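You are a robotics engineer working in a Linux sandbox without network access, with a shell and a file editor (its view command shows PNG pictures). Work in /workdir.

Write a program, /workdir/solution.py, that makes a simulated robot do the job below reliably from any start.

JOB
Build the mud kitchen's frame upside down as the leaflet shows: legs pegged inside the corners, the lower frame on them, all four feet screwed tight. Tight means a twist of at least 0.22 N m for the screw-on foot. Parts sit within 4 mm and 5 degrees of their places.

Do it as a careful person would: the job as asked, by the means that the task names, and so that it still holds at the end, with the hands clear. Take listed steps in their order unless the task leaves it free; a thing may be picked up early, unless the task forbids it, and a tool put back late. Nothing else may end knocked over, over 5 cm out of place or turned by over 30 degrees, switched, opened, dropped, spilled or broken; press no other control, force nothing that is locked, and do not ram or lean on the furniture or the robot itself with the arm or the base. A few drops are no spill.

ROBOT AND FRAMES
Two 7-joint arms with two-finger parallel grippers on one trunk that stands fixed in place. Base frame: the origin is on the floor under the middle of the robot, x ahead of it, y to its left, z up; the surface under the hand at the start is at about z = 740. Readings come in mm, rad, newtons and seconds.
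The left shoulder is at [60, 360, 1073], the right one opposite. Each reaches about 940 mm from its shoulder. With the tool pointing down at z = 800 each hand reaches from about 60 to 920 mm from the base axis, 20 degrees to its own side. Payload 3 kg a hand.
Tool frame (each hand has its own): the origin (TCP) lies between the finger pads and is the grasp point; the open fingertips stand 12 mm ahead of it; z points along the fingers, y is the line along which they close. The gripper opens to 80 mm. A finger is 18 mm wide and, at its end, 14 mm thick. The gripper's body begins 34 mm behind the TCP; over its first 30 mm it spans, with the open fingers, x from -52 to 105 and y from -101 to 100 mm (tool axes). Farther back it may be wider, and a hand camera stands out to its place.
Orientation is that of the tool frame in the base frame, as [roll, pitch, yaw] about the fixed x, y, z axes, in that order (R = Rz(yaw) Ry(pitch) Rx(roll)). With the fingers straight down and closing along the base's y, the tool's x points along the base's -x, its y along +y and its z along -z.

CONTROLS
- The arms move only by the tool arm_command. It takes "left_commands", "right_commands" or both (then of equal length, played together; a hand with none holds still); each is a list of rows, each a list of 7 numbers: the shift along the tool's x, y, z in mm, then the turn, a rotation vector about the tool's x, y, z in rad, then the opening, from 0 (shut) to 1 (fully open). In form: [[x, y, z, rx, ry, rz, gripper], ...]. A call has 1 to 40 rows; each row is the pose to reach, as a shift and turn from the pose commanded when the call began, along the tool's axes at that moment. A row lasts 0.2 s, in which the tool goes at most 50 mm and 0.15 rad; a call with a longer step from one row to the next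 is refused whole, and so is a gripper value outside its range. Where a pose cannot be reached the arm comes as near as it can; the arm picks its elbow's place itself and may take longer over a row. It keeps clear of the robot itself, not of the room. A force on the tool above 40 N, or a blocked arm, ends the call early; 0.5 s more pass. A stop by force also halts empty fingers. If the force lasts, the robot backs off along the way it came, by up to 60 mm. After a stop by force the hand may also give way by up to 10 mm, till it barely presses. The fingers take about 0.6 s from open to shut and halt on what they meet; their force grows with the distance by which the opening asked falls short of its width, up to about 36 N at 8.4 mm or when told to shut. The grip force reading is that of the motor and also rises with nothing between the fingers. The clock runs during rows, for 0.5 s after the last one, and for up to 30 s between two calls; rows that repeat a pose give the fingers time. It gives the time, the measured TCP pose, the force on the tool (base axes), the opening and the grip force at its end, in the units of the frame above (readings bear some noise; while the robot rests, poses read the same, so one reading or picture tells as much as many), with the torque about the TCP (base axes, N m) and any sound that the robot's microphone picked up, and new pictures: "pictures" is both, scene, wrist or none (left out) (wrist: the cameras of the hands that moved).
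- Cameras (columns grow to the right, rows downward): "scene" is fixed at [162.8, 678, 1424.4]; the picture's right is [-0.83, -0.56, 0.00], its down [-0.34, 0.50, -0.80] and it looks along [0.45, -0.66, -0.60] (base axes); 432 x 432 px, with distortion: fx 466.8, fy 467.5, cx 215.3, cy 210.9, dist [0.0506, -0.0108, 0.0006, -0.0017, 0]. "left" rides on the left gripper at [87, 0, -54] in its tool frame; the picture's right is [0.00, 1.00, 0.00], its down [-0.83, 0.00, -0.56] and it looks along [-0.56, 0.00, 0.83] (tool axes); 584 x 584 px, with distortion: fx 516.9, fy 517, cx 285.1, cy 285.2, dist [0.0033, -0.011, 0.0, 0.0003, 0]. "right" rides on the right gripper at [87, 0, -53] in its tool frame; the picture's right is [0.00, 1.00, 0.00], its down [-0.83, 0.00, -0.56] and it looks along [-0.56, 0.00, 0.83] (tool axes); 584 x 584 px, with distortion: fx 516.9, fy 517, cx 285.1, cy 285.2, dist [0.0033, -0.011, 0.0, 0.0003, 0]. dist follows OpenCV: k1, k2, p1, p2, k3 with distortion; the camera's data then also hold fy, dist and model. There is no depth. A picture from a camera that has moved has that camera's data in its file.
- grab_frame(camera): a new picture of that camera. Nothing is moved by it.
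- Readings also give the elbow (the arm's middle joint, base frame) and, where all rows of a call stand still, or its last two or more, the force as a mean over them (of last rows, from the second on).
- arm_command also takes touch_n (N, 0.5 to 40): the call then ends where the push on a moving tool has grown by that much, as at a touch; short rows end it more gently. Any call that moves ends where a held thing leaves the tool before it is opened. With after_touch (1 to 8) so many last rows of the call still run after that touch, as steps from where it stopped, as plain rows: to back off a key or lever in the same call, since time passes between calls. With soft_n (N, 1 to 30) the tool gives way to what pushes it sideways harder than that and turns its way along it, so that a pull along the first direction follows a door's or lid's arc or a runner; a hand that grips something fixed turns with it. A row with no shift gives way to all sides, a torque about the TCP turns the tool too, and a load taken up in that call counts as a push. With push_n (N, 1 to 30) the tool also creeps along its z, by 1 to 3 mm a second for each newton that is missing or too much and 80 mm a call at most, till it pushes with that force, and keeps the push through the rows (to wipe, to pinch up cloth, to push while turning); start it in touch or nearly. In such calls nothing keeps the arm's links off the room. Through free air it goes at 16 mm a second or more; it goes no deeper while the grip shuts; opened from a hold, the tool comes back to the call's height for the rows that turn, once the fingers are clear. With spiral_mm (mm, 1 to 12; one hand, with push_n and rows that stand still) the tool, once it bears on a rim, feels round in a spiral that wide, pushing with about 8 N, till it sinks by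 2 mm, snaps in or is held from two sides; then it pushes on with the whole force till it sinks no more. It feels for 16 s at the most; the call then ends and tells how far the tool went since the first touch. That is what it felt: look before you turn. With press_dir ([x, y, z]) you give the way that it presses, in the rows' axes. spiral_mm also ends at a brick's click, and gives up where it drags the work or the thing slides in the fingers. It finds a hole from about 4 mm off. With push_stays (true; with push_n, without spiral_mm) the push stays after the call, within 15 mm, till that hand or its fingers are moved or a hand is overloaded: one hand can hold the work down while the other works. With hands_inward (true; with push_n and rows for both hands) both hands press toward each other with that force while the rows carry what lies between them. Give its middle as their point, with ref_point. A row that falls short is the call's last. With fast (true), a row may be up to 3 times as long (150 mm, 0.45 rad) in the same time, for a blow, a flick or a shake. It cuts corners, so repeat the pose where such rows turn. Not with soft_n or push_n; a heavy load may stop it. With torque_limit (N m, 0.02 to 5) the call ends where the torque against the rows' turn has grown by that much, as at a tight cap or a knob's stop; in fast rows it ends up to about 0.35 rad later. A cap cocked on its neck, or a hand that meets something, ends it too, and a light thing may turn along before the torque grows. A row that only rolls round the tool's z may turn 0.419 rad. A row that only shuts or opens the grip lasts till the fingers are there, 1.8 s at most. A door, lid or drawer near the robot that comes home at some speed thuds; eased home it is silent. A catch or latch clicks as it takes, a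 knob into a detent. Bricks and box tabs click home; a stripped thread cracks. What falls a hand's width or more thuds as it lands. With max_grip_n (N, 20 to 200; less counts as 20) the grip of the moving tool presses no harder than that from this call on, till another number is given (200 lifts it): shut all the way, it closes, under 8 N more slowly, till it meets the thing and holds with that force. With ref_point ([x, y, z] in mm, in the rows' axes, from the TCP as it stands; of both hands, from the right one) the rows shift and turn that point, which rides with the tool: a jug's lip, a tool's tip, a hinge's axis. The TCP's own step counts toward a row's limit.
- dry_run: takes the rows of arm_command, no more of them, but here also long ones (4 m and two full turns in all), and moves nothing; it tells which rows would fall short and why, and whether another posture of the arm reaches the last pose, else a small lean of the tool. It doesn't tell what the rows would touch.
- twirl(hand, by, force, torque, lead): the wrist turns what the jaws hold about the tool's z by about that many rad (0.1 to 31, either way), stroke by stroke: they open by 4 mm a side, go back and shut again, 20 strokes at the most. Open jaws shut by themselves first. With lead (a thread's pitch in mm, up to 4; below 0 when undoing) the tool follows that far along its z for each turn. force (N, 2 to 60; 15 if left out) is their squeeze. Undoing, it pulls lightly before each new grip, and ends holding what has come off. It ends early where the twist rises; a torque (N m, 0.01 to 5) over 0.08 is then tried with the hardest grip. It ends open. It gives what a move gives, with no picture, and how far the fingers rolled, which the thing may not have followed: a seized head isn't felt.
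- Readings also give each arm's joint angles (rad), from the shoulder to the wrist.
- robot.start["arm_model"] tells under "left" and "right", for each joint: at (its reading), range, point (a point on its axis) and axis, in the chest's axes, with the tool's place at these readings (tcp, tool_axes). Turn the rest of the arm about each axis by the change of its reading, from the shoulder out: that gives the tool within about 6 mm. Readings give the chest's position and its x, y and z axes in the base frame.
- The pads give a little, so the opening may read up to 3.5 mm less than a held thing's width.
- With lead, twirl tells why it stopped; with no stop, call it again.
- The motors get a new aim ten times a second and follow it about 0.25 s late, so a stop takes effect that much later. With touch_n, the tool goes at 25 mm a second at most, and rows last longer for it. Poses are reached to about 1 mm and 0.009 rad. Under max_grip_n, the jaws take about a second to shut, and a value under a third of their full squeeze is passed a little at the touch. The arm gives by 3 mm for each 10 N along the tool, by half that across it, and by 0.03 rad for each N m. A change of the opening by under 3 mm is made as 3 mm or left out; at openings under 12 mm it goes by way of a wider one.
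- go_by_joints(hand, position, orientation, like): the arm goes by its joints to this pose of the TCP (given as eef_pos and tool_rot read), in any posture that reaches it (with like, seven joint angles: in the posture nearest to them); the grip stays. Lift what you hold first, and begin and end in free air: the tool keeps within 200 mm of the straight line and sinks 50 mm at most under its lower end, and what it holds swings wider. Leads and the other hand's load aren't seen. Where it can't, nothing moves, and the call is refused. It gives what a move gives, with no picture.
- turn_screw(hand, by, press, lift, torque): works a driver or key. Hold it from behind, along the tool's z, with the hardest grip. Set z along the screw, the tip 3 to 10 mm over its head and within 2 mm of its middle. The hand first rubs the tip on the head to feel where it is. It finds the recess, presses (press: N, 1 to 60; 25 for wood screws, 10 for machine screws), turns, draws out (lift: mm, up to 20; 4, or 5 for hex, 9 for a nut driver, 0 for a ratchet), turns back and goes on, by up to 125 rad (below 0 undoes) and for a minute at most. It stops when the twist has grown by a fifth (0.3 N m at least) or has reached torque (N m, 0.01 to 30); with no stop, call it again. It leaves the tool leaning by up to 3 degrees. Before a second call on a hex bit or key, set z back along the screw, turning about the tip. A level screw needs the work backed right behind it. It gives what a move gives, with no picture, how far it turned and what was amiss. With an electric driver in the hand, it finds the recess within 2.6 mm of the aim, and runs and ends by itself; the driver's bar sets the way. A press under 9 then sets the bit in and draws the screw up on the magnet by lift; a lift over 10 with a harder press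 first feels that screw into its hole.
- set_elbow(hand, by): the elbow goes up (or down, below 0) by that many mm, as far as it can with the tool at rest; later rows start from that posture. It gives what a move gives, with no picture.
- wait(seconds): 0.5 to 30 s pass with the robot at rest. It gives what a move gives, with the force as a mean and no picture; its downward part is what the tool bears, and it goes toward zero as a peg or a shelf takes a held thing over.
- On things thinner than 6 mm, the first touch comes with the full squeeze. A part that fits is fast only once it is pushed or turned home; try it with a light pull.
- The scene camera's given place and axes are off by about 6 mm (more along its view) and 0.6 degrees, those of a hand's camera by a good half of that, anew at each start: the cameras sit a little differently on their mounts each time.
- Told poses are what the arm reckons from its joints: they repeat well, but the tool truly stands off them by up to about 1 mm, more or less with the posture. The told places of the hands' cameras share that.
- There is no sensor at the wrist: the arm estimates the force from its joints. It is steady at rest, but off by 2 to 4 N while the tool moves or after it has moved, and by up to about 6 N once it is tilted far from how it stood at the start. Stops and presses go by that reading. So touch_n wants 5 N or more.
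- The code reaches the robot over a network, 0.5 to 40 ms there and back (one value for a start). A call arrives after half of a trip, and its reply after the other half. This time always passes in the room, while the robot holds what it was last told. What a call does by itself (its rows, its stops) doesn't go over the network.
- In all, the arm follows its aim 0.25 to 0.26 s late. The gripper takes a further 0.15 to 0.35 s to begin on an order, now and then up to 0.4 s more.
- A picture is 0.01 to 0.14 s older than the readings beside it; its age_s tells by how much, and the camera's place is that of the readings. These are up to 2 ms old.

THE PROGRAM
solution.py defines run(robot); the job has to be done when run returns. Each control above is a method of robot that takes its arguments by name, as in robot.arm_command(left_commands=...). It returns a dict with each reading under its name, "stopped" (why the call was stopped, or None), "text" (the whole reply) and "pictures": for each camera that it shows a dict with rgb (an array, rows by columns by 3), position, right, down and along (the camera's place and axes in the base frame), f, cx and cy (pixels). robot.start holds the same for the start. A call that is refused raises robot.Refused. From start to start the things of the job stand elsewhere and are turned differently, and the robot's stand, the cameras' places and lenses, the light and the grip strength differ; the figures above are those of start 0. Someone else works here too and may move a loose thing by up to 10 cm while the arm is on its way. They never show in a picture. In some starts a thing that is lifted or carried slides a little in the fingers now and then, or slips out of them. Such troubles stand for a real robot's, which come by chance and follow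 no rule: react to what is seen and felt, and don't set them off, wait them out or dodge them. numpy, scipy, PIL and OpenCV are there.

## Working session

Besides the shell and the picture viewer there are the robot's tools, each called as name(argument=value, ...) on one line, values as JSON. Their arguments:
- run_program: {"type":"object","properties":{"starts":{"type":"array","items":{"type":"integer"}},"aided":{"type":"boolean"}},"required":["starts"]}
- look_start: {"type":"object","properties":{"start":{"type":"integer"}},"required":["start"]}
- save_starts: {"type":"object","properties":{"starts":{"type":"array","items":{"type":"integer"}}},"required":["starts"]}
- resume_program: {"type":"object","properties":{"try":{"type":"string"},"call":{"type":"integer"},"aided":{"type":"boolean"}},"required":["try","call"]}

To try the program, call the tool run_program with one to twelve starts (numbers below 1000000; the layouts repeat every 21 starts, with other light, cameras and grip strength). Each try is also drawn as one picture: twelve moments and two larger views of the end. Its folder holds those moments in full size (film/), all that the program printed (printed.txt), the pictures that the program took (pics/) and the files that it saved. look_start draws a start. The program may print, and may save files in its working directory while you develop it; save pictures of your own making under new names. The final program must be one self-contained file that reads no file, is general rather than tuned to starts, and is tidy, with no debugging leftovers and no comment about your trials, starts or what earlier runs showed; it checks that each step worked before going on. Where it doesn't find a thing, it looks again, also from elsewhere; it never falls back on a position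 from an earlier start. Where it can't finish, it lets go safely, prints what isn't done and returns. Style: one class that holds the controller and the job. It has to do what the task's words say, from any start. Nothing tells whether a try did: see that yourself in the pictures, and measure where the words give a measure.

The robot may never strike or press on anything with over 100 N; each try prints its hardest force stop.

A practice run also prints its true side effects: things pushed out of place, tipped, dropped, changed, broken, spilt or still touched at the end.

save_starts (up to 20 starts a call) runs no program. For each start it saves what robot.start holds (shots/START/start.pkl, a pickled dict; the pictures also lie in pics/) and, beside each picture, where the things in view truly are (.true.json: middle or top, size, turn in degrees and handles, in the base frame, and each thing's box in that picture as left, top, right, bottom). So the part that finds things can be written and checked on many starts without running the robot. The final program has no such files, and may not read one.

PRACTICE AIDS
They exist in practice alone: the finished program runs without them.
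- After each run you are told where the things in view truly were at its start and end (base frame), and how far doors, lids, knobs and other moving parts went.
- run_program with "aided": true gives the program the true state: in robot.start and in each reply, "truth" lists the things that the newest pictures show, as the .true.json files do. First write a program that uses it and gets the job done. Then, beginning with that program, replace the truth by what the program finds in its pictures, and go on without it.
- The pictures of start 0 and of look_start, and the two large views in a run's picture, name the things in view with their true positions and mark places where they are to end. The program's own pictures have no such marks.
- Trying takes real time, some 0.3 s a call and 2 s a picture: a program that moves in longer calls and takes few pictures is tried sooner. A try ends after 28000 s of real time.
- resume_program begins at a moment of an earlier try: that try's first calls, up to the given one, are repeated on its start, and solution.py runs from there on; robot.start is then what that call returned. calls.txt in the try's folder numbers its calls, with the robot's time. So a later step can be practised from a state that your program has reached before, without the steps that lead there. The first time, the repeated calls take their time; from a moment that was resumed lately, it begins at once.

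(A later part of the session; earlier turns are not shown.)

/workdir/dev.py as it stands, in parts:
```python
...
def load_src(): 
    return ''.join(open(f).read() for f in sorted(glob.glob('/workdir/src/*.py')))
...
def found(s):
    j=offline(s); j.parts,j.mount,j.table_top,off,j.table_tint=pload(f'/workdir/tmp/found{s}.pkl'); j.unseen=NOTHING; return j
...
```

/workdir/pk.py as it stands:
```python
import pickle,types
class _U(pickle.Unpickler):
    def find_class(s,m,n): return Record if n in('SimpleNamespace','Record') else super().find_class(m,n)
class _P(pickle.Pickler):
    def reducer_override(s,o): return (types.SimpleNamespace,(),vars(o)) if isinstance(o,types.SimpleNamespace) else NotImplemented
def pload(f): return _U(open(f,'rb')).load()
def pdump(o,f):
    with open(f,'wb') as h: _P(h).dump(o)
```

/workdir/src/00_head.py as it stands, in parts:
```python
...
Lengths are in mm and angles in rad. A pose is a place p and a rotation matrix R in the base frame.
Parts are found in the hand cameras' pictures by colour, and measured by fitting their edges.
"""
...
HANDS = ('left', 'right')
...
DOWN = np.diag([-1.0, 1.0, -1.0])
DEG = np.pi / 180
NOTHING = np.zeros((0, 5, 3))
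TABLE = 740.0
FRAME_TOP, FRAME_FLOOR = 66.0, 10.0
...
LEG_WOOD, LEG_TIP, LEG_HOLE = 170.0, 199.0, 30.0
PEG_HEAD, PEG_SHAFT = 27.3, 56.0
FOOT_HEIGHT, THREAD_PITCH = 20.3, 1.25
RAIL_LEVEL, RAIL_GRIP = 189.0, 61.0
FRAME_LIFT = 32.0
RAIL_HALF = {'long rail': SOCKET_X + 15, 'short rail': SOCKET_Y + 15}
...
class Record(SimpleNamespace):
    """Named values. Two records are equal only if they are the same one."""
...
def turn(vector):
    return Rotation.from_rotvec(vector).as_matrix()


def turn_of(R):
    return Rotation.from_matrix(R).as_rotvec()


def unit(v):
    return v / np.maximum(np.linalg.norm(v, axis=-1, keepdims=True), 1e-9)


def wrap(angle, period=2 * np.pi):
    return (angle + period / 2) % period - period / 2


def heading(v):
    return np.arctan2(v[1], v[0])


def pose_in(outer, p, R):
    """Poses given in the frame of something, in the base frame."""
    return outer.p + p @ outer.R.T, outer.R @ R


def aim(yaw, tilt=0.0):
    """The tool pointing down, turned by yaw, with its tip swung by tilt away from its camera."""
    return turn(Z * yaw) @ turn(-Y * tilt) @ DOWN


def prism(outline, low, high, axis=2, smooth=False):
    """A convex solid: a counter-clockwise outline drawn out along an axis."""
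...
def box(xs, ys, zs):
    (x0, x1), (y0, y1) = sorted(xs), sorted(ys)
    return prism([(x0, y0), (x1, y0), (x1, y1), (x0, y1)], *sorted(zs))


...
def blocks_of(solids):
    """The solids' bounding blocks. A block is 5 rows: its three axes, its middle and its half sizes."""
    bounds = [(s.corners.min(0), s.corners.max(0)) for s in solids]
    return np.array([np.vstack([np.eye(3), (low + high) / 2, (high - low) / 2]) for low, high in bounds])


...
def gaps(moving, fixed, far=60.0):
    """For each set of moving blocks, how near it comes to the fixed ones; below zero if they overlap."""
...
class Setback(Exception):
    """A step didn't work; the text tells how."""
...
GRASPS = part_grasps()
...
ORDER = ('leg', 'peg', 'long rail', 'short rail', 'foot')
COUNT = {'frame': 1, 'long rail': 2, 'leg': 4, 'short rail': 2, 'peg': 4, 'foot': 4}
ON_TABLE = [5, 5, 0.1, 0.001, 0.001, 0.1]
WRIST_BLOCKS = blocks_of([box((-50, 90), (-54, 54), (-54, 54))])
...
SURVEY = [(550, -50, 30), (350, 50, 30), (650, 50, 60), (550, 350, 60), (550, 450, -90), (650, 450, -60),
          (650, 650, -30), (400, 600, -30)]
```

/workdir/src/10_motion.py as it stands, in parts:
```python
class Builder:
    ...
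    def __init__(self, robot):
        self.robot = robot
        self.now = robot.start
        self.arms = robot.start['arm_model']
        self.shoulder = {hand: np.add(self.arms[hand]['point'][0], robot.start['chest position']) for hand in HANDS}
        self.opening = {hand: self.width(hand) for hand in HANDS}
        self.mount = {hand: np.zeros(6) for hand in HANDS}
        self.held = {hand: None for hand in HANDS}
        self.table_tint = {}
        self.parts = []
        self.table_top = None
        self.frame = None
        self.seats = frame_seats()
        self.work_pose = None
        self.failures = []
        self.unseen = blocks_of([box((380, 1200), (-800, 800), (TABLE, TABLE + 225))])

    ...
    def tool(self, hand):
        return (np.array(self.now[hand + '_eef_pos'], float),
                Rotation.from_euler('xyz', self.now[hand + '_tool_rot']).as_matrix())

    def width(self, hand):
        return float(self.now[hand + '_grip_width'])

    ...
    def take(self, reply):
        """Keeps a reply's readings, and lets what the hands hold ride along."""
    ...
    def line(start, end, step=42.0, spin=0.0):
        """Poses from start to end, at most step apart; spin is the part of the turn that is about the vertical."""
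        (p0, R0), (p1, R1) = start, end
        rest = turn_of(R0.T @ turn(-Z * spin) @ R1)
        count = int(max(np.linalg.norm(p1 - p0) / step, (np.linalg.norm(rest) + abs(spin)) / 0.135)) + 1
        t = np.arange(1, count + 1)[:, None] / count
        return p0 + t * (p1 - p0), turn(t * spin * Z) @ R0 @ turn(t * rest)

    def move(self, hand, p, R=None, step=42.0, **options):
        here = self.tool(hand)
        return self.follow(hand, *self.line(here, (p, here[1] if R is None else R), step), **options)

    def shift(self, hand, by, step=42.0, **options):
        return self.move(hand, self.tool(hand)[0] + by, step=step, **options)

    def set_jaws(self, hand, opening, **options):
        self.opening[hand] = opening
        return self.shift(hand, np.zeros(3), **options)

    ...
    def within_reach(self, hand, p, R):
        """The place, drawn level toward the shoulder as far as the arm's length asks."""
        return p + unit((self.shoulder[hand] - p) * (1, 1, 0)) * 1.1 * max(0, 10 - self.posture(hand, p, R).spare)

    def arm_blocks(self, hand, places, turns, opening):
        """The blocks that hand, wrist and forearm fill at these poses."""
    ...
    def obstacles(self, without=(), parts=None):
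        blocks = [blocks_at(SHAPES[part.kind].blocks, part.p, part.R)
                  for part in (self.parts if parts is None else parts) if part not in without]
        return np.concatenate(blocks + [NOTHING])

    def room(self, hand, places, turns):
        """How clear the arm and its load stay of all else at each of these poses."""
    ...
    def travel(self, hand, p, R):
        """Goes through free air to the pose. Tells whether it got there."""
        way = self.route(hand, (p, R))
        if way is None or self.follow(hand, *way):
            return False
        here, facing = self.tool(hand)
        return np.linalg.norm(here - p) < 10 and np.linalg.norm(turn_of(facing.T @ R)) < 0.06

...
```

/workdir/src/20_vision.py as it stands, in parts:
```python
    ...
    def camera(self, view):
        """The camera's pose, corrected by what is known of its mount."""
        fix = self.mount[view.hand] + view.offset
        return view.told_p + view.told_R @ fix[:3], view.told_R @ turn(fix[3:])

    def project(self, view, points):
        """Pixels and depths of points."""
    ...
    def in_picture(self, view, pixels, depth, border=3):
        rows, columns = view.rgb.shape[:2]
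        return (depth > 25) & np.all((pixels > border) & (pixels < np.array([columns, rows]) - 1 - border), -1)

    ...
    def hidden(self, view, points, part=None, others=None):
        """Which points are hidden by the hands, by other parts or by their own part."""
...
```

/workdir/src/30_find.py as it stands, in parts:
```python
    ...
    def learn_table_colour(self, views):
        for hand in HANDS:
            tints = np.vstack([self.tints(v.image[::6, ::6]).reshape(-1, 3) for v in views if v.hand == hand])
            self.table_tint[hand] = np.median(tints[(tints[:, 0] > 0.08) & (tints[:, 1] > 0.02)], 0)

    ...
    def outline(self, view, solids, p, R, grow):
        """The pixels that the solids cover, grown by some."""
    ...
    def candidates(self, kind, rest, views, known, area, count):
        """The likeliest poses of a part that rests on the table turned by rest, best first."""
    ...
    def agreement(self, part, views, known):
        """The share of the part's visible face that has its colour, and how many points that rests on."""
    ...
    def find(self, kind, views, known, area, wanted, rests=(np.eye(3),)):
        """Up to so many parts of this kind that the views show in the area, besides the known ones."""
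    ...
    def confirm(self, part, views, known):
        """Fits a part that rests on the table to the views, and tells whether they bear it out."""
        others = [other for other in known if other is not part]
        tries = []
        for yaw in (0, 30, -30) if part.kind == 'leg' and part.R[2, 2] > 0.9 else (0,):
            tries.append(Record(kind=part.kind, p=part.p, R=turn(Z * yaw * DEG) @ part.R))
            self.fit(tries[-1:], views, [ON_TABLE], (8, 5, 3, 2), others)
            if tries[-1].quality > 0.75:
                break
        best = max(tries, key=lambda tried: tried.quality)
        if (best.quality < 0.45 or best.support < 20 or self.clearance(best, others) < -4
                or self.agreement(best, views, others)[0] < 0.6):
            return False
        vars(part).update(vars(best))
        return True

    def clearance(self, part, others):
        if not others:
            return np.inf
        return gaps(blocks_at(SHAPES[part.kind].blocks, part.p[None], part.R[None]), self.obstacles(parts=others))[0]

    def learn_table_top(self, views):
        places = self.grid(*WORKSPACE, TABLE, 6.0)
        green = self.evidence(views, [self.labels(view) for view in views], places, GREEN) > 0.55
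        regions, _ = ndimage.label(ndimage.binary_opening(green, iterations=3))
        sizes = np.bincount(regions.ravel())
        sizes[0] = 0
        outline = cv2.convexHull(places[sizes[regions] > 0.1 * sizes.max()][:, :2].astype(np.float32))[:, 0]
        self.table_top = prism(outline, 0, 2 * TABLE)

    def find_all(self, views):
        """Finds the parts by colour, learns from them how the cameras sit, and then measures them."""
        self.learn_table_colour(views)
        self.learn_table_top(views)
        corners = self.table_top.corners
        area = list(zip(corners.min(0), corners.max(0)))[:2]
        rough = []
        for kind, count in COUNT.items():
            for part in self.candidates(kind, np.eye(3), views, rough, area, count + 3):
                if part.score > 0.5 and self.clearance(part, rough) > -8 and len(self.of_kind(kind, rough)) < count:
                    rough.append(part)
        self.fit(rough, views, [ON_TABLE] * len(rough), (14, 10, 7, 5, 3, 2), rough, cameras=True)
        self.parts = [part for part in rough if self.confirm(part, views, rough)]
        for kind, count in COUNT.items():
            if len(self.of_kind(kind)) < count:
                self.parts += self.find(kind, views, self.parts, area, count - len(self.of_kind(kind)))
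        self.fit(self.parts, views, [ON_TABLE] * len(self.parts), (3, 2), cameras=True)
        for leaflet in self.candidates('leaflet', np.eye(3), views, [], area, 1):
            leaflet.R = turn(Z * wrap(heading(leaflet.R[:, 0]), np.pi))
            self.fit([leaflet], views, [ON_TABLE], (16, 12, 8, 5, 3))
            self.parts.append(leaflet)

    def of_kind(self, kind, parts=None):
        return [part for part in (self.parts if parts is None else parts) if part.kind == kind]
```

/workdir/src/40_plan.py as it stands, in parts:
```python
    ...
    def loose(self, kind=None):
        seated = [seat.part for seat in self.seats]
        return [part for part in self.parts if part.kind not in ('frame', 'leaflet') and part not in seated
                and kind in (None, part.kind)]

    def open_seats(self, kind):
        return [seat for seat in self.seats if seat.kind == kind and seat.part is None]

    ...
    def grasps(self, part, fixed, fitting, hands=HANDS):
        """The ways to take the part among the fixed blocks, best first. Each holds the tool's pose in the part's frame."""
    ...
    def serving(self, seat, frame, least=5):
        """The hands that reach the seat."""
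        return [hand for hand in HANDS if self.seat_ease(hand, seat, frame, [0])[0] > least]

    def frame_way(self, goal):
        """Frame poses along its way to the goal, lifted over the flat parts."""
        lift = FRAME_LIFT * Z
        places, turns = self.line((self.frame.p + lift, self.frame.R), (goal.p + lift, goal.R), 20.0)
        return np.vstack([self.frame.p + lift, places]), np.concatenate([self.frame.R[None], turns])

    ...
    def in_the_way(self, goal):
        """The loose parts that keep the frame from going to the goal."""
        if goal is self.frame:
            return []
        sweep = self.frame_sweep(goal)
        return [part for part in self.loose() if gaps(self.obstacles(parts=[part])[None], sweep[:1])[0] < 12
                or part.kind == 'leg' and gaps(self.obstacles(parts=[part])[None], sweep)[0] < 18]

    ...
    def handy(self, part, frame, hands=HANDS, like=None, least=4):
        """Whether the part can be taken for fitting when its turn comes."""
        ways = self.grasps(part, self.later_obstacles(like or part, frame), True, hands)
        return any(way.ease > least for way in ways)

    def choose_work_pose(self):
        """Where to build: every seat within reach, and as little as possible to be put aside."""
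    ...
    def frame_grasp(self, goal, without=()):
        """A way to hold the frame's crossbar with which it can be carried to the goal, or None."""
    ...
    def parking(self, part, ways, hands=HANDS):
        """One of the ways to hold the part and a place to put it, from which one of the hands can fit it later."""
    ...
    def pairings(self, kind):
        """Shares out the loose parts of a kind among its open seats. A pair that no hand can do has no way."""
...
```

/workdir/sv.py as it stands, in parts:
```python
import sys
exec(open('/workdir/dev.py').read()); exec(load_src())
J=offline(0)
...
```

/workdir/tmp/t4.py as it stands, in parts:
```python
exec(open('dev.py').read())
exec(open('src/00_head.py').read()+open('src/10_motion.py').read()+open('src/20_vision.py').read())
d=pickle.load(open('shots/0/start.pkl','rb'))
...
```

```bash
cd /workdir; python3 - <<'E'
s=open('src/30_find.py').read()
a=s.index("    def find_all("); b=s.index("    def of_kind")
s=s[:a]+'''    def first_sight(self, views):
        """Finds the parts by colour and learns from them how the cameras sit."""
        self.learn_table_colour(views)
        self.learn_table_top(views)
        for kind, count in COUNT.items():
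            for part in self.candidates(kind, np.eye(3), views, self.parts, self.table_area, count + 3):
                if part.score > 0.5 and self.clearance(part, self.parts) > -8 and len(self.of_kind(kind)) < count:
                    self.parts.append(part)
        self.fit(self.parts, views, [ON_TABLE] * len(self.parts), (14, 10, 7, 5, 3, 2), cameras=True)
        for leaflet in self.candidates('leaflet', np.eye(3), views, [], self.table_area, 1):
            leaflet.R = turn(Z * wrap(heading(leaflet.R[:, 0]), np.pi))
            self.fit([leaflet], views, [ON_TABLE], (16, 12, 8, 5, 3))
            self.parts.append(leaflet)

    def take_stock(self, views):
        """Brings all poses up to date, and searches the table for what isn't where it was."""
        first = not self.parts
        if first:
            self.first_sight(views)
        seated = [seat.part for seat in self.seats if seat.part]
        for kind, count in COUNT.items():
            known = [part for part in self.parts if kind != 'frame' or part not in seated]
            for part in self.of_kind(kind):
                if part not in seated and not self.confirm(part, views, known):
                    self.parts.remove(part)
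            if kind == 'frame':
                if not self.of_kind(kind):
                    self.parts += self.find(kind, views, [], self.table_area, 1)
                self.adopt_frame(views)
        for kind, count in COUNT.items():
            if len(self.of_kind(kind)) < count:
                self.parts += self.find(kind, views, self.parts, self.table_area, count - len(self.of_kind(kind)), RESTS[kind])
        if first:
            parts = self.loose() + [self.frame]
            self.fit(parts, views, [ON_TABLE] * len(parts), (3, 2), cameras=True)
        for leg in self.loose('leg'):
            if self.hole_evidence(leg, views) < 0:
                leg.R = leg.R @ turn(Z * np.pi / 2)

    def adopt_frame(self, views):
        """Takes the frame as found, the same way round as before, and checks what should sit in it."""
        if not self.of_kind('frame'):
            raise Setback('the frame is not to be seen')
        before, self.frame = self.frame, self.of_kind('frame')[0]
        if before is not None and self.frame.R[:, 0] @ before.R[:, 0] < 0:
            self.frame.R = self.frame.R @ turn(Z * np.pi)
        self.settle()
        for seat in self.seats:
            if seat.part and self.agreement(seat.part, views, self.parts)[0] < 0.4:
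                self.parts.remove(seat.part)
                seat.part = None

    def settle(self):
        """Lets the fitted parts follow the frame."""
        for seat in self.seats:
            if seat.part:
                seat.part.p, seat.part.R = pose_in(self.frame, seat.p, seat.R)

    def hole_evidence(self, leg, views):
        """Above zero if the leg's cross hole shows where its pose has it, below if on the other two faces."""
        evidence = 0.0
        for view, normal in itertools.product(views, (X, -X, Y, -Y)):
            spots = [(0, 0), (-1.5, 0), (1.5, 0), (0, -1.5), (0, 1.5), (0, -16), (0, -12), (0, 12), (0, 16)]
            points = np.array([15 * normal + across * np.cross(Z, normal) + (LEG_HOLE + up) * Z for across, up in spots])
            points = pose_in(leg, points, leg.R)[0]
            pixels, depth = self.project(view, points)
            facing = unit(self.camera(view)[0] - points[0]) @ leg.R @ normal
            if facing > 0.2 and self.in_picture(view, pixels, depth).all() and not self.hidden(view, points, leg).any():
                column, row = pixels.round().astype(int).T
                light = view.image[row, column].mean(1)
                darkness = 1 - light[:5].min() / np.median(light[5:])
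                evidence += facing * np.clip(darkness - 0.2, -0.2, 0.2) * (1 if normal[0] else -1)
        return evidence

'''+s[b:]
s=s.replace("""        self.table_top = prism(outline, 0, 2 * TABLE)
""","""        self.table_top = prism(outline, 0, 2 * TABLE)
        self.table_area = list(zip(outline.min(0), outline.max(0)))
""")
s=s.replace("""            self.fit(tries[-1:], views, [ON_TABLE], (8, 5, 3, 2), others)
""","""            round_foot = part.kind == 'foot' and abs(part.R[2, 2]) > 0.9
            self.fit(tries[-1:], views, [ON_TABLE[:5] + [1e-5 if round_foot else 0.1]], (8, 5, 3, 2), others)
""")
open('src/30_find.py','w').write(s)
s=open('src/00_head.py').read()
s=s.replace("ON_TABLE = ","""UPRIGHT, FLIPPED, ON_SIDE, ON_FACE = turn(np.array([(0, 0, 0), (180, 0, 0), (90, 0, 0), (0, 90, 0)]) * DEG)
RESTS = {'frame': [UPRIGHT], 'long rail': [UPRIGHT, FLIPPED, ON_SIDE], 'leg': [UPRIGHT, ON_SIDE],
         'short rail': [UPRIGHT, FLIPPED, ON_SIDE], 'peg': [UPRIGHT], 'foot': [UPRIGHT, ON_SIDE]}
ON_TABLE = """)
open('src/00_head.py','w').write(s)
s=open('src/10_motion.py').read()
s=s.replace("self.table_top = None","self.table_top = self.table_area = None")
s=s.replace("self.unseen = blocks_of([box((380, 1200), (-800, 800), (TABLE, TABLE + 225))])","self.unseen = UNSEEN\n        self.attempt = None")
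open('src/10_motion.py','w').write(s)
open('src/00_head.py','a').write("UNSEEN = blocks_of([box((380, 1200), (-800, 800), (TABLE, TABLE + 225))])\n")
s=open('src/40_plan.py').read()
s+='''
    def hindering_legs(self, part):
        """The fewest loose legs that must go before the part can be taken."""
        legs = [leg for leg in self.loose('leg') if leg is not part]
        choices = []
        for way in self.grasps(part, self.obstacles([part] + legs), False)[:60]:
            p, R = pose_in(part, way.p, way.R)
            blocks = self.arm_blocks(way.hand, p - np.outer((0, 45, 100), R[:, 2]), np.array([R] * 3), 50)
            choices.append([leg for leg in legs if gaps(blocks, self.obstacles(parts=[leg])).min() < 4])
        return min(choices, key=len, default=[])
'''
open('src/40_plan.py','w').write(s)
E
cat > src/50_handle.py <<'E'

    # ---------------------------------------------------------------- looking, taking and putting down

    @staticmethod
    def survey_pose(hand, x, y, yaw):
        side = 1 if hand == 'left' else -1
        return np.array([x, side * y, 1200.0]), aim(side * yaw * DEG)

    def go_home(self, hand):
        p, R = self.survey_pose(hand, *SURVEY[-1])
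        return np.linalg.norm(self.tool(hand)[0] - p) < 30 or self.travel(hand, p, R)

    def go(self, hand, p, R):
        """Travels to the pose, with the other hand out of the way."""
        self.go_home(self.other(hand))
        if not self.travel(hand, p, R):
            raise Setback(f"the {hand} hand didn't get through")

    def survey(self):
        """Looks the whole table over with both hands."""
        self.unseen, views = UNSEEN, []
        for hand in sorted(HANDS, key=lambda hand: -abs(self.tool(hand)[0][1])) * 2:
            self.go_home(hand)
        for hand in HANDS:
            self.opening[hand] = 80
            for pose in SURVEY:
                if self.travel(hand, *self.survey_pose(hand, *pose)):
                    views.append(self.look(hand))
        self.take_stock(views)
        self.unseen = NOTHING
        if len(self.open_seats('leg')) < COUNT['leg']:
            self.work_pose = self.frame
        else:
            self.work_pose = self.choose_work_pose()

    def look_at(self, hand, target, distance, tilts, yaws=np.arange(24) * 15 * DEG):
        """A view with the target in its middle, from the handiest of the given tool turns."""
        turns = np.array([aim(yaw, tilt * DEG) for tilt in tilts for yaw in yaws])
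        places = target - turns @ (CAMERA_PLACE + distance * CAMERA_AXIS)
        posture = self.posture(hand, places, turns)
        cost = np.abs(posture.twist - self.posture(hand, *self.tool(hand)).twist) + np.arange(len(turns)) // len(yaws)
        self.go_home(self.other(hand))
        usable = np.flatnonzero((posture.slack > 8) & (self.room(hand, places, turns) > 12))
        for i in usable[np.argsort(cost[usable])][:4]:
            if self.travel(hand, places[i], turns[i]):
                return self.look(hand)
        raise Setback(f"the {hand} hand didn't get a view")

    def hover(self, hand, p, R):
        """A view of a grasp, from over it."""
        self.go(hand, self.within_reach(hand, p + R @ (25, 0, -110), R), R)
        return self.look(hand)

    def recheck(self, part, view):
        """Measures a resting part anew, and makes sure that its neighbours are where they were."""
        before = part.p
        if not self.confirm(part, [view], self.parts) or np.linalg.norm(part.p - before) > 10:
            raise Setback(f"the {part.kind} isn't where it was")
        for other in self.loose():
            share, count = self.agreement(other, [view], self.parts)
            if count > 30 and share < 0.25:
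                raise Setback(f"a {other.kind} isn't where it was")

    def hold(self, hand, part):
        p, R = self.tool(hand)
        part.in_hand = (part.p - p) @ R, R.T @ part.R
        self.held[hand] = part

    def tool_for(self, hand, p, R):
        """The tool's pose that puts what it holds at this pose."""
        offset, turned = self.held[hand].in_hand
        facing = R @ turned.T
        return p - facing @ offset, facing

    def carry(self, hand, poses, step, **options):
        """Takes what the hand holds through the poses. Returns why it stopped early, if it did."""
        stops = [self.tool(hand)] + [self.tool_for(hand, *pose) for pose in poses]
        pieces = [self.line(start, end, step) for start, end in zip(stops, stops[1:])]
        stopped = self.follow(hand, *(np.concatenate(x) for x in zip(*pieces)), **options)
        self.check_grip(hand)
        return stopped

    def bring(self, hand, p, R):
        """Carries what the hand holds through free air to the pose, and returns the view from there."""
        self.go(hand, *self.tool_for(hand, p, R))
        return self.check_load(hand)

    def check_grip(self, hand):
        kind = self.held[hand].kind
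        if abs(self.width(hand) - GRASPS[kind].width) > 4:
            raise Setback(f"the {kind} isn't between the fingers")

    def check_load(self, hand):
        """Measures how the part sits in the fingers, and returns the view."""
        self.check_grip(hand)
        part, view, axes = self.held[hand], self.look(hand), np.kron(np.eye(2), self.tool(hand)[1])
        tries = []
        for spread in (IN_HAND[part.kind], SLID):
            tries.append(Record(kind=part.kind, p=part.p, R=part.R))
            self.fit(tries[-1:], [view], [axes @ np.diag(np.square(spread)) @ axes.T], (8, 5, 3, 2), [])
        best = tries[1] if tries[1].quality > tries[0].quality + 0.1 else tries[0]
        if best.quality < 0.4:
            raise Setback(f'the {part.kind} sits badly in the fingers')
        vars(part).update(vars(best))
        self.hold(hand, part)
        return view

    def pick(self, part, way):
        hand, table = way.hand, GRASPS[part.kind]
        self.attempt = part, hand, way.index
        self.opening[hand] = table.opening
        self.recheck(part, self.hover(hand, *pose_in(part, way.p, way.R)))
        p, R = pose_in(part, way.p, way.R)
        self.go(hand, p - 40 * R[:, 2], R)
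        self.move(hand, p - 20 * R[:, 2], R, step=20)
        if self.move(hand, p, R, step=10, touch_n=12):
            raise Setback(f'the fingers met something on the way to the {part.kind}')
        self.set_jaws(hand, 0, max_grip_n=200)
        self.hold(hand, part)
        self.check_grip(hand)
        self.shift(hand, FRAME_LIFT * Z, step=15)
        self.check_load(hand)

    def let_go(self, hand, back=55):
        """Opens the fingers and draws them away along their own axis."""
        self.set_jaws(hand, GRASPS[self.held[hand].kind].opening)
        self.held[hand] = None
        self.shift(hand, -back * self.tool(hand)[1][:, 2], step=25)

    def put_down(self, hand, spot):
        """Lowers the held part from just over the spot till it rests there, and checks that it does."""
        part = self.held[hand]
        self.carry(hand, [(spot.p + 8 * Z, spot.R)], 15)
        self.carry(hand, [(spot.p - Z, spot.R)], 3, touch_n=10)
        grasp = self.tool(hand)
        self.let_go(hand)
        part.p, part.R = spot.p, spot.R
        self.recheck(part, self.hover(hand, *grasp))

    def park(self, part, hands=HANDS):
        """Moves a part to where one of the hands can take it later. Tells whether there is a way to."""
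        plan = self.parking(part, self.grasps(part, self.obstacles([part]), False), hands)
        if plan:
            way, spot = plan
            self.pick(part, way)
            self.bring(way.hand, spot.p + 30 * Z, spot.R)
            self.put_down(way.hand, spot)
        return bool(plan)

    def move_frame(self):
        goal, way = self.work_pose, self.frame_grasp(self.work_pose)
        if way is None:
            raise Setback("the frame can't be carried")
        places, turns = self.frame_way(goal)
        self.pick(self.frame, way)
        self.carry(way.hand, zip(places[1:], turns[1:]), 42)
        self.check_load(way.hand)
        self.put_down(way.hand, goal)
        self.work_pose = self.frame
E
cat > src/60_job.py <<'E'

    # ---------------------------------------------------------------- fitting the parts

    def see_frame(self, view):
        """Measures the frame's place anew."""
        seated = [seat.part for seat in self.seats if seat.part]
        held = [part for part in self.held.values() if part]
        self.fit([self.frame], [view], [[3, 3, 0.1, 0.0005, 0.0005, 0.01]], (8, 5, 3, 2), seated + held + self.loose('leg'))
        self.settle()
        if self.frame.quality < 0.45:
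            raise Setback("the frame isn't where it was")

    def turn_at(self, hand, seat, rises=(0, 60)):
        """Of the turns in which the held part fills its seat, the one that suits the arm best; in the frame's axes."""
        def comfort(R):
            poses = [self.tool_for(hand, *pose_in(self.frame, seat.p + rise * Z, R)) for rise in rises]
            postures = [self.posture(hand, *pose) for pose in poses]
            return min(min(posture.slack, 30) - abs(posture.twist) for posture in postures)
        return max(seat.R @ seat.alike, key=comfort)

    def fit_leg(self, hand, seat):
        """Leans the leg, feels its low corner into a corner of the socket, and stands it up on the way down."""
        leg, R = self.held[hand], self.turn_at(hand, seat)

        def leaning(corner, lean, inset, height):
            tilt = turn(np.cross(Z, corner) * lean * DEG)
            low = seat.p * (1, 1, 0) + corner * (15.5 - inset) + (FRAME_TOP + height) * Z
            return pose_in(self.frame, low - tilt @ corner * 15, tilt @ R)

        def comfort(corner):
            p, facing = self.tool_for(hand, *leaning(corner, 12, 4.5, 22))
            return min(self.posture(hand, p, facing).slack, 60) + min(self.room(hand, p[None], facing[None])[0], 15)

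        for corner in sorted((np.array([x, y, 0]) for x in (1, -1) for y in (1, -1)), key=comfort, reverse=True)[:3]:
            self.see_frame(self.bring(hand, *leaning(corner, 12, 4.5, 22)))
            self.carry(hand, [leaning(corner, 12, 4.5, 4)], 20)
            steps = (12, 4.5, -3.3), (12, -5, -3.3), (12, -5, -7), (8, -4, -9), (4, -3, -12), (0, -1, -18)
            self.carry(hand, [leaning(corner, *step) for step in steps], 4, touch_n=12)
            for _ in range(3):
                self.carry(hand, [leaning(corner, 0, 0.5, -59)], 5, touch_n=8)
                if leg.p[2] < TABLE + FRAME_FLOOR + 4:
                    self.let_go(hand, 70)
                    return
                if leg.p[2] > TABLE + FRAME_TOP - 8:
                    break
            self.shift(hand, (TABLE + FRAME_TOP + 22 - leg.p[2]) * Z, step=10)
        raise Setback("the leg doesn't go into its socket")

    def fit_peg(self, hand, seat):
        """Slides the peg most of the way in, lets go and pushes it home with the shut fingers."""
        peg, inward = self.held[hand], seat.R[:, 0]

        def out_by(gap, side=0.0, up=0.0):
            return pose_in(self.frame, seat.p - gap * inward + (0, side, up), seat.R)

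        def gap():
            return (out_by(0)[0] - peg.p) @ self.frame.R @ inward

        for offset in (0, 0), (0, 2.5), (0, -2.5), (2.5, 0), (-2.5, 0), (0, 5), (0, -5):
            self.see_frame(self.bring(hand, *out_by(PEG_SHAFT + 16, up=70)))
            self.carry(hand, [out_by(PEG_SHAFT + 16, *offset)], 30)
            self.carry(hand, [out_by(PEG_SHAFT + 5, *offset)], 10)
            self.carry(hand, [out_by(PEG_SHAFT - 10, *offset)], 3, touch_n=6)
            self.see_frame(self.look(hand))
            if gap() < PEG_SHAFT - 5:
                break
            self.carry(hand, [out_by(PEG_SHAFT + 16, *offset)], 10)
        else:
            raise Setback("the peg doesn't find its hole")
        for _ in range(3):
            if not self.carry(hand, [out_by(13)], 4, touch_n=6):
                break
        self.set_jaws(hand, GRASPS['peg'].opening)
        self.held[hand], seat.part, seat.sound = None, peg, False
        self.shift(hand, self.frame.R @ inward * -42, step=20)
        self.push_peg(hand, seat)

    def push_peg(self, hand, seat):
        inward, R = self.frame.R @ seat.R[:, 0], self.frame.R @ seat.R @ aim(0, 20 * DEG)
        home = pose_in(self.frame, seat.p + 8 * Z, seat.R)[0] - (PEG_HEAD + 13) * inward
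        self.opening[hand] = 0
        self.go(hand, home - 45 * inward, R)
        self.move(hand, home - 18 * inward, R, step=6)
        self.move(hand, home + 3 * inward, R, step=3, touch_n=15)
        self.shift(hand, -30 * inward, step=15)

    def stud_tip(self, seat, view, spread):
        """Measures the leg under this corner, and returns the place of its stud's tip."""
        leg = seat.part
        self.fit([leg], [view], [spread], (8, 5, 3, 2))
        return leg.p + LEG_TIP * leg.R[:, 2]

    def legs_under(self, seat):
        legs = [other for other in self.seats if other.kind == 'leg']
        return sorted(legs, key=lambda other: np.linalg.norm(other.p - seat.p))[:1 if seat.kind == 'foot' else 2]

    def measure_span(self, hand, seat):
        """Notes how the two studs that take this rail stand to each other."""
        view = self.look_at(hand, pose_in(self.frame, seat.p, seat.R)[0], RAIL_HALF[seat.kind] * 1.3 + 150, (-10, -25, 5))
        self.see_frame(view)
        seat.tips = {leg: self.stud_tip(leg, view, LEANING) for leg in self.legs_under(seat)}

    def fit_rail(self, hand, seat):
        """Sets the rail, sloping a little, first on the stud under the camera and then on the far one."""
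        rail, R = self.held[hand], self.turn_at(hand, seat)
        half = RAIL_HALF[rail.kind] - 15
        end = np.sign(rail.in_hand[1][0, 0])
        under = -9.0 if rail.kind == 'long rail' else 0.0
        holes = [np.array([side * end * half, 0, under]) for side in (1, -1)]
        near, far = (min(seat.tips, key=lambda leg: np.linalg.norm(leg.p - seat.p - R @ hole)) for hole in holes)
        span = seat.tips[far] - seat.tips[near]
        level = turn(Z * heading(-end * span))
        sloping = level @ turn(Y * end * 10 / (2 * half))

        def set_on(hole, point):
            return point - sloping @ hole, sloping

        def engages(hole, tip):
            self.carry(hand, [set_on(hole, tip + 4 * Z)], 10)
            for _ in range(2):
                miss = (tip - rail.p - rail.R @ hole) * (1, 1, 0)
                if np.linalg.norm(miss) > 0.6:
                    self.shift(hand, miss)
            self.shift(hand, (tip - rail.p - rail.R @ hole - 7 * Z) * Z, step=3, touch_n=6)
            self.check_load(hand)
            return (rail.p + rail.R @ hole - tip)[2] < -3.5

        tip = seat.tips[near]
        for offset in (0, 0, 0), (0, 0, 0), (2.5, 0, 0), (-2.5, 0, 0), (0, 2.5, 0), (0, -2.5, 0):
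            view = self.bring(hand, *set_on(holes[0], tip + 22 * Z + level @ (end * 22, 30, 0)))
            tip = self.stud_tip(near, view, SHIFTED)
            self.carry(hand, [set_on(holes[0], tip + 12 * Z)], 20)
            if engages(holes[0], tip + level @ offset):
                break
            self.shift(hand, 25 * Z, step=10)
        else:
            raise Setback(f"the {rail.kind} doesn't find the first stud")
        for offset in (0, 0, 0), (0, 2.5, 0), (0, -2.5, 0), (2.5, 0, 0), (-2.5, 0, 0), (0, 5, 0), (0, -5, 0):
            if engages(holes[1], tip + span + level @ offset):
                break
        else:
            raise Setback(f"the {rail.kind} doesn't find the second stud")
        middle = rail.p * (1, 1, 0) + (TABLE + RAIL_LEVEL) * Z
        for _ in range(3):
            self.carry(hand, [(middle + min(6, rail.p[2] - middle[2]) * Z, level), (middle, level)], 4, touch_n=7)
            if rail.p[2] < middle[2] + 4:
                break
        self.let_go(hand)

    def fit_foot(self, hand, seat):
        """Starts the foot on its stud, and screws it down."""
        foot, leg = self.held[hand], self.legs_under(seat)[0]
        tip = leg.part.p + LEG_TIP * Z
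        R = self.stroke_start(hand, tip + 15 * Z) @ foot.in_hand[1]
        for offset in (0, 0, 0), (0, 0, 0), (2, 0, 0), (-2, 0, 0), (0, 2, 0), (0, -2, 0):
            view = self.bring(hand, tip + 22 * Z - R @ foot.in_hand[1][0] * 45, R)
            tip = self.stud_tip(leg, view, SHIFTED)
            self.carry(hand, [(tip + offset + 14 * Z, R)], 25)
            self.carry(hand, [(tip + offset + 4 * Z, R)], 10)
            self.carry(hand, [(tip + offset - 7 * Z, R)], 2, touch_n=5)
            self.roll(hand, STROKE, push_n=4, max_grip_n=20)
            sunk = self.tool(hand)[0]
            if self.shift(hand, 7 * Z, step=2, touch_n=6):
                break
            self.shift(hand, 20 * Z, step=10, max_grip_n=200)
        else:
            raise Setback("the foot doesn't catch on its stud")
        self.held[hand], seat.part, seat.sound = None, foot, False
        self.move(hand, sunk)
        self.set_jaws(hand, 45)
        for stroke in range(1, 7):
            self.move(hand, np.r_[tip[:2], sunk[2] - (stroke + 0.5) * THREAD_PITCH * STROKE / (2 * np.pi)])
            self.opening[hand] = 45
            self.roll(hand, self.arms[hand]['range'][6][0] + 0.15 - self.now[hand + '_joint angles'][6])
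            self.set_jaws(hand, 0)
            self.roll(hand, STROKE)
            self.set_jaws(hand, 45)
        self.tighten(hand, seat)

    def stroke_start(self, hand, p):
        """The upright tool turn at this place that leaves the wrist its whole roll for tightening."""
        turns = turn(Z * np.arange(120)[:, None] * 3 * DEG) @ DOWN
        posture = self.posture(hand, np.tile(p, (len(turns), 1)), turns)
        roll = posture.twist * (-1 if hand == 'left' else 1)
        return turns[np.argmin(np.abs(roll - self.arms[hand]['range'][6][0] - 0.2))]

    def roll(self, hand, angle, **options):
        count = int(abs(angle) / 0.41) + 1
        rows = [[0, 0, 0, 0, 0, angle * (i + 1) / count, self.opening[hand] / 80] for i in range(count)]
        return self.take(self.robot.arm_command(**{hand + '_commands': rows}, **options))

    def tighten(self, hand, seat):
        self.set_jaws(hand, 0, max_grip_n=200)
        for _ in range(5):
            stopped = self.take(self.robot.twirl(hand=hand, by=12.0, lead=THREAD_PITCH, force=20, torque=FOOT_TWIST))
            if stopped:
                seat.tight = 'torque asked' in stopped
                break
        self.set_jaws(hand, 55)
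        self.shift(hand, 50 * Z, step=25)

    def inspect(self, hand, seat):
        """Looks at a fitted part, and notes whether it sits in its place."""
        p, R = pose_in(self.frame, seat.p, seat.R)
        self.opening[hand] = 80
        target = p + (120 if seat.kind == 'leg' else 0) * Z
        view = self.look_at(hand, target, 280, (-30, -20) if seat.kind == 'peg' else (0, -15, 10))
        self.see_frame(view)
        part, (p, R) = seat.part, pose_in(self.frame, seat.p, seat.R)
        tries = []
        for out in (0, 6, 13, 25) if seat.kind == 'peg' else (0,):
            tries.append(Record(kind=seat.kind, p=p - out * R[:, 0], R=R))
            self.fit(tries[-1:], [view], [[3, 3, 3, 0.02, 0.02, 0.02]], (8, 5, 3, 2), [o for o in self.parts if o is not part])
        best = max(tries, key=lambda tried: tried.quality)
        seat.offset = (best.p - p) @ R, turn_of(R.T @ best.R) / DEG, best.quality
        seat.sound = True

    # ---------------------------------------------------------------- the job

    def fit_next(self, kind):
        pairs = self.pairings(kind)
        if not pairs:
            raise Setback(f'a {kind} is missing')
        ready = [pair for pair in pairs if pair.way]
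        if not ready:
            if not any(self.park(pair.part, self.serving(pair.seat, self.frame)) for pair in pairs):
                raise Setback(f'no {kind} can be taken')
            return
        pair = max(ready, key=lambda pair: pair.part.p[0] if kind == 'leg' else pair.way.ease)
        hand, seat = pair.way.hand, pair.seat
        if 'rail' in kind:
            self.measure_span(hand, seat)
        self.pick(pair.part, pair.way)
        {'leg': self.fit_leg, 'peg': self.fit_peg, 'foot': self.fit_foot}.get(kind, self.fit_rail)(hand, seat)
        seat.part = pair.part
        self.settle()
        self.inspect(hand, seat)

    def next_step(self):
        """Does what comes next. Tells whether there was anything left to do."""
        kinds = [kind for kind in ORDER if self.open_seats(kind)]
        if not kinds:
            return False
        blocking = self.in_the_way(self.work_pose)
        awkward = blocking + [part for part in self.loose() if kinds[0] == 'leg' and part not in blocking
                              and not self.handy(part, self.work_pose)]
        if any(self.park(part) for part in awkward):
            return True
        if any(self.park(leg) for part in awkward for leg in self.hindering_legs(part)):
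            return True
        if blocking:
            raise Setback("the frame's way can't be cleared")
        if self.work_pose is not self.frame:
            self.move_frame()
        else:
            self.fit_next(kinds[0])
        return True
E
cat >> src/00_head.py <<'E'
CAMERA_PLACE, CAMERA_AXIS = np.array([87.0, 0, -54]), np.array([-0.562, 0, 0.827])
IN_HAND = {'frame': [1, 2, 0.5, 0.005, 0.01, 0.01], 'leg': [2, 2, 1, 0.02, 0.02, 0.02],
           'peg': [0.01, 2, 0.01, 0.0001, 0.0001, 0.0001], 'foot': [2, 2, 0.05, 0.0005, 0.0005, 0.0001],
           'long rail': [1, 2, 0.3, 0.005, 0.02, 0.03], 'short rail': [1, 2, 0.3, 0.005, 0.02, 0.03]}
SLID = [4, 2, 4, 0.02, 0.1, 0.02]
LEANING, SHIFTED = [0.3, 0.3, 0.05, 0.015, 0.015, 0.02], [2, 2, 0.05, 0.001, 0.001, 0.02]
STROKE, FOOT_TWIST = 5.3, 0.38
E
cat > kin.py <<'E'
# planner-only dry simulation: moves succeed, pictures are skipped
exec(open('/workdir/dev.py').read()); exec(load_src())
class Kin(Builder):
    log=''
    def follow(s,hand,places,turns,**o):
        s.rowsn+=len(places); sl=s.posture(hand,places,turns).slack.min()
        if sl<-3: s.log+=f' [slack {sl:.0f} {s.doing}]'
        n=dict(s.now); n[hand+'_eef_pos']=places[-1]; n[hand+'_tool_rot']=Rotation.from_matrix(turns[-1]).as_euler('xyz'); n['stopped']=None
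        n[hand+'_grip_width']=s.opening[hand] or (GRASPS[s.attempt[0].kind].width if s.attempt else 0); s.take(n)
        if o.get('touch_n')==6 and s.doing=='foot': return 'touch'
    def look(s,h): s.looks+=1
    def recheck(s,*a): pass
    def see_frame(s,*a): pass
    def fit(s,parts,*a,**k):
        for p in parts: p.quality=1
    def roll(s,*a,**k): pass
    def tighten(s,hand,seat): s.shift(hand,50*Z)
    def pick(s,part,way):
        s.doing=part.kind; s.log+=f' {way.hand[0].upper()}{part.kind[:3]}'; tilt=np.degrees(np.arccos(np.clip(-(part.R@way.R)[2,2],-1,1)))
        if tilt>1 and part.kind!='peg': s.log+='/%.0f'%tilt
        super().pick(part,way)
    def put_down(s,h,spot): s.log+='>(%.0f,%.0f)'%tuple(spot.p[:2]); super().put_down(h,spot)
for st in map(int,sys.argv[1:]):
    j=found(st); j.__class__=Kin; j.frame=j.of_kind('frame')[0]; t0=time.time(); j.rowsn=j.looks=0; j.doing=''
    try:
        for h in sorted(HANDS,key=lambda h:-abs(j.tool(h)[0][1]))*2: j.go_home(h)
        j.work_pose=j.choose_work_pose()
        for k in range(45):
            if not j.next_step(): break
    except Setback as e:
        import traceback; j.log+=f' !!! {e} '+'>'.join(f.name for f in traceback.extract_tb(e.__traceback__)[2:])
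        j.robot=None; j.now={k:v for k,v in j.now.items() if k!='pictures'}; pdump(vars(j),f'/workdir/tmp/kin{st}.pkl')
    print(st,j.log,f'| {j.rowsn*.2:.0f}s {j.looks}pics cpu{time.time()-t0:.0f}',flush=True)
E
cat > kin.sh <<'E'
export OMP_NUM_THREADS=1 OPENBLAS_NUM_THREADS=1; (python3 kin.py 0 1 2 3 4 5 6 7 8 9 > tmp/o1 2>&1 &  python3 kin.py 10 11 12 13 14 15 16 17 18 19 > tmp/o2 2>&1; wait); cat tmp/o1 tmp/o2
E
bash kin.sh
```

```text
0  Lfoo>(450,-210) Lfoo/30>(780,180) Rfra>(660,-120) Rleg Lleg/15 Lleg Rleg Rpeg Lpeg Lpeg Rpeg Llon Rlon Lsho Rsho Rfoo Rfoo Lfoo Lfoo | 347s 92pics cpu10
1  Rleg>(780,-510) Rleg>(690,-540) Lleg>(720,450) Rsho>(630,-390) Lpeg>(570,210) Lpeg>(570,510) Lleg>(660,420) Llon/15>(810,420) !!! the frame's way can't be cleared  | 85s 32pics cpu11
2  Rfoo/30>(690,-270) Rfoo/30>(810,-270) Lfoo>(600,600) Rfra>(620,60) Lleg Lleg Lleg Rleg Rpeg Rpeg Lpeg Lpeg Rlon Llon Rsho Lsho Rfoo Lfoo Lfoo Rfoo | 363s 96pics cpu10
3  Rfoo/15>(690,-570) Lleg/15>(810,150) Lleg/45>(810,420) Lfra>(600,-120) Lleg/15 Lleg Rleg Rleg Rpeg Rpeg Lpeg Lpeg Rlon Llon Rsho Lsho Rfoo Rfoo Lfoo Lfoo | 354s 96pics cpu10
4  Rleg/15>(810,-390) Lsho>(780,390) Rfoo/15>(480,120) Lfra>(680,60) Rleg Rleg Lleg Lleg Rpeg Lpeg Lpeg Rpeg [slack -15 peg] [slack -4 peg] Rlon Llon Lsho Rsho Rfoo Rfoo Lfoo Lfoo | 355s 96pics cpu12
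5  Lfoo>(750,330) Lfoo/15>(780,540) Rfoo/15>(780,-390) Rfoo/15>(720,-540) Lleg/30 Lleg/15 Rleg Rleg Lpeg Lpeg Rpeg Rpeg Llon Rlon Rsho Lsho Lfoo Lfoo Rfoo Rfoo | 353s 96pics cpu8
6  Lfoo/15>(780,600) Rfoo/15>(720,-270) Lfra>(640,40) Lfoo/30 !!! the left hand didn't get through <genexpr>>park>bring>go | 47s 14pics cpu5
7  Rleg>(630,-270) Rfoo/15>(420,-360) Rleg>(810,-390) Rfoo/15>(810,-480) Lfra>(580,20) Rleg Lleg Rleg Lleg Rpeg Rpeg Lpeg Lpeg Rlon Llon Rsho Lsho Rfoo Lfoo Rfoo [slack -3 foot] Lfoo | 372s 100pics cpu10
8  Rfoo/30>(780,-540) Lleg>(780,570) Lfoo/30>(780,330) Rfra>(600,20) Lfoo/30 !!! the left hand didn't get through <genexpr>>park>bring>go | 58s 18pics cpu7
9  Lfoo/30>(570,330) Rfoo>(720,-330) Lleg>(540,240) Lfoo/30 !!! the left hand didn't get through <genexpr>>park>bring>go | 51s 14pics cpu7
10  Lfoo>(600,150) Rfoo/30>(810,-510) Rfoo/15>(420,360) Rleg>(720,-510) Rfoo/15>(660,-570) Rleg Rleg Lleg Lleg Lpeg Lpeg Rpeg Rpeg Llon Rlon Rsho Lsho Lfoo Rfoo Lfoo Rfoo | 370s 100pics cpu11
11  Lfoo/30>(660,240) Rleg>(540,-300) Rfoo>(810,-420) Rleg/15 Lleg/15 Rleg Rleg Lpeg Lpeg Rpeg Rpeg Rlon Llon Rsho Lsho Lfoo Lfoo Rfoo Rfoo | 337s 92pics cpu9
12  Rfoo>(660,-480) Rfra>(600,-20) Rleg/15 Lleg/30 Lfoo/15>(720,420) Lleg Lleg Rpeg Rpeg Lpeg Lpeg Rlon Llon Rsho Lsho Rfoo Lfoo Rfoo Lfoo | 341s 92pics cpu9
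13  Lpeg>(540,330) Rleg/15>(540,-210) Rleg>(540,-210) Rleg>(540,-210) Rleg>(540,-210) Rleg>(540,-210) Rleg>(540,-210) Rleg>(540,-210) Rleg>(540,-210) Rleg>(540,-210) Rleg>(540,-210) Rleg>(540,-210) Rleg>(540,-210) Rleg>(540,-210) Rleg>(540,-210) Rleg>(540,-210) Rleg>(540,-210) Rleg>(540,-210) Rleg>(540,-210) Rleg>(540,-210) Rleg>(540,-210) Rleg>(540,-210) Rleg>(540,-210) Rleg>(540,-210) Rleg>(540,-210) Rleg>(540,-210) Rleg>(540,-210) Rleg>(540,-210) Rleg>(540,-210) Rleg>(540,-210) Rleg>(540,-210) Rleg>(540,-210) Rleg>(540,-210) Rleg>(540,-210) Rleg>(540,-210) Rleg>(540,-210) Rleg>(540,-210) Rleg>(540,-210) Rleg>(540,-210) Rleg>(540,-210) Rleg>(540,-210) Rleg>(540,-210) Rleg>(540,-210) Rleg>(540,-210) Rleg>(540,-210) | 243s 180pics cpu37
14  Rleg/45>(810,-510) Rfoo/30>(720,-420) Rleg !!! the right hand didn't get through <genexpr>>park>pick>pick>hover>go | 26s 8pics cpu6
15  Lfoo/15>(690,420) Lfoo/15>(810,420) Rleg/15 Lleg/15 Rleg/15 Lleg Rpeg Rpeg Lpeg Lpeg Llon Rlon Lsho Rsho Rfoo Lfoo Lfoo Rfoo | 335s 88pics cpu8
16  Rleg>(480,180) Rleg>(480,180) Rleg>(480,180) Rleg>(480,180) Rleg>(480,180) Rleg>(480,180) Rleg>(480,180) Rleg>(480,180) Rleg>(480,180) Rleg>(480,180) Rleg>(480,180) Rleg>(480,180) Rleg>(480,180) Rleg>(480,180) Rleg>(480,180) Rleg>(480,180) Rleg>(480,180) Rleg>(480,180) Rleg>(480,180) Rleg>(480,180) Rleg>(480,180) Rleg>(480,180) Rleg>(480,180) Rleg>(480,180) Rleg>(480,180) Rleg>(480,180) Rleg>(480,180) Rleg>(480,180) Rleg>(480,180) Rleg>(480,180) Rleg>(480,180) Rleg>(480,180) Rleg>(480,180) Rleg>(480,180) Rleg>(480,180) Rleg>(480,180) Rleg>(480,180) Rleg>(480,180) Rleg>(480,180) Rleg>(480,180) Rleg>(480,180) Rleg>(480,180) Rleg>(480,180) Rleg>(480,180) Rleg>(480,180) | 233s 180pics cpu29
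17  Lleg>(720,210) Rfoo>(720,-390) Rfoo>(630,-390) Lfra>(640,-60) Lleg Rleg Lleg Rleg Lpeg Lpeg Rpeg Rpeg Llon Rlon Lsho Rsho Rfoo Rfoo Lfoo Lfoo | 346s 96pics cpu8
18  Lleg>(720,180) Rfoo/15>(600,-420) Rleg>(510,-420) Rfoo/15>(810,-510) Lfra>(660,-80) Rleg/15 Lleg Lleg Rleg Lpeg Lpeg Rpeg Rpeg [slack -4 peg] Rlon Llon Lsho Rsho Rfoo Lfoo Lfoo Rfoo | 354s 100pics cpu10
19  Lfoo/15>(450,150) Lfra>(600,-20) Rleg Lleg Rleg Lleg Rpeg Lpeg Rpeg Lpeg Rlon Llon Lsho Rsho Rfoo Rfoo Lfoo Lfoo | 339s 88pics cpu8
```

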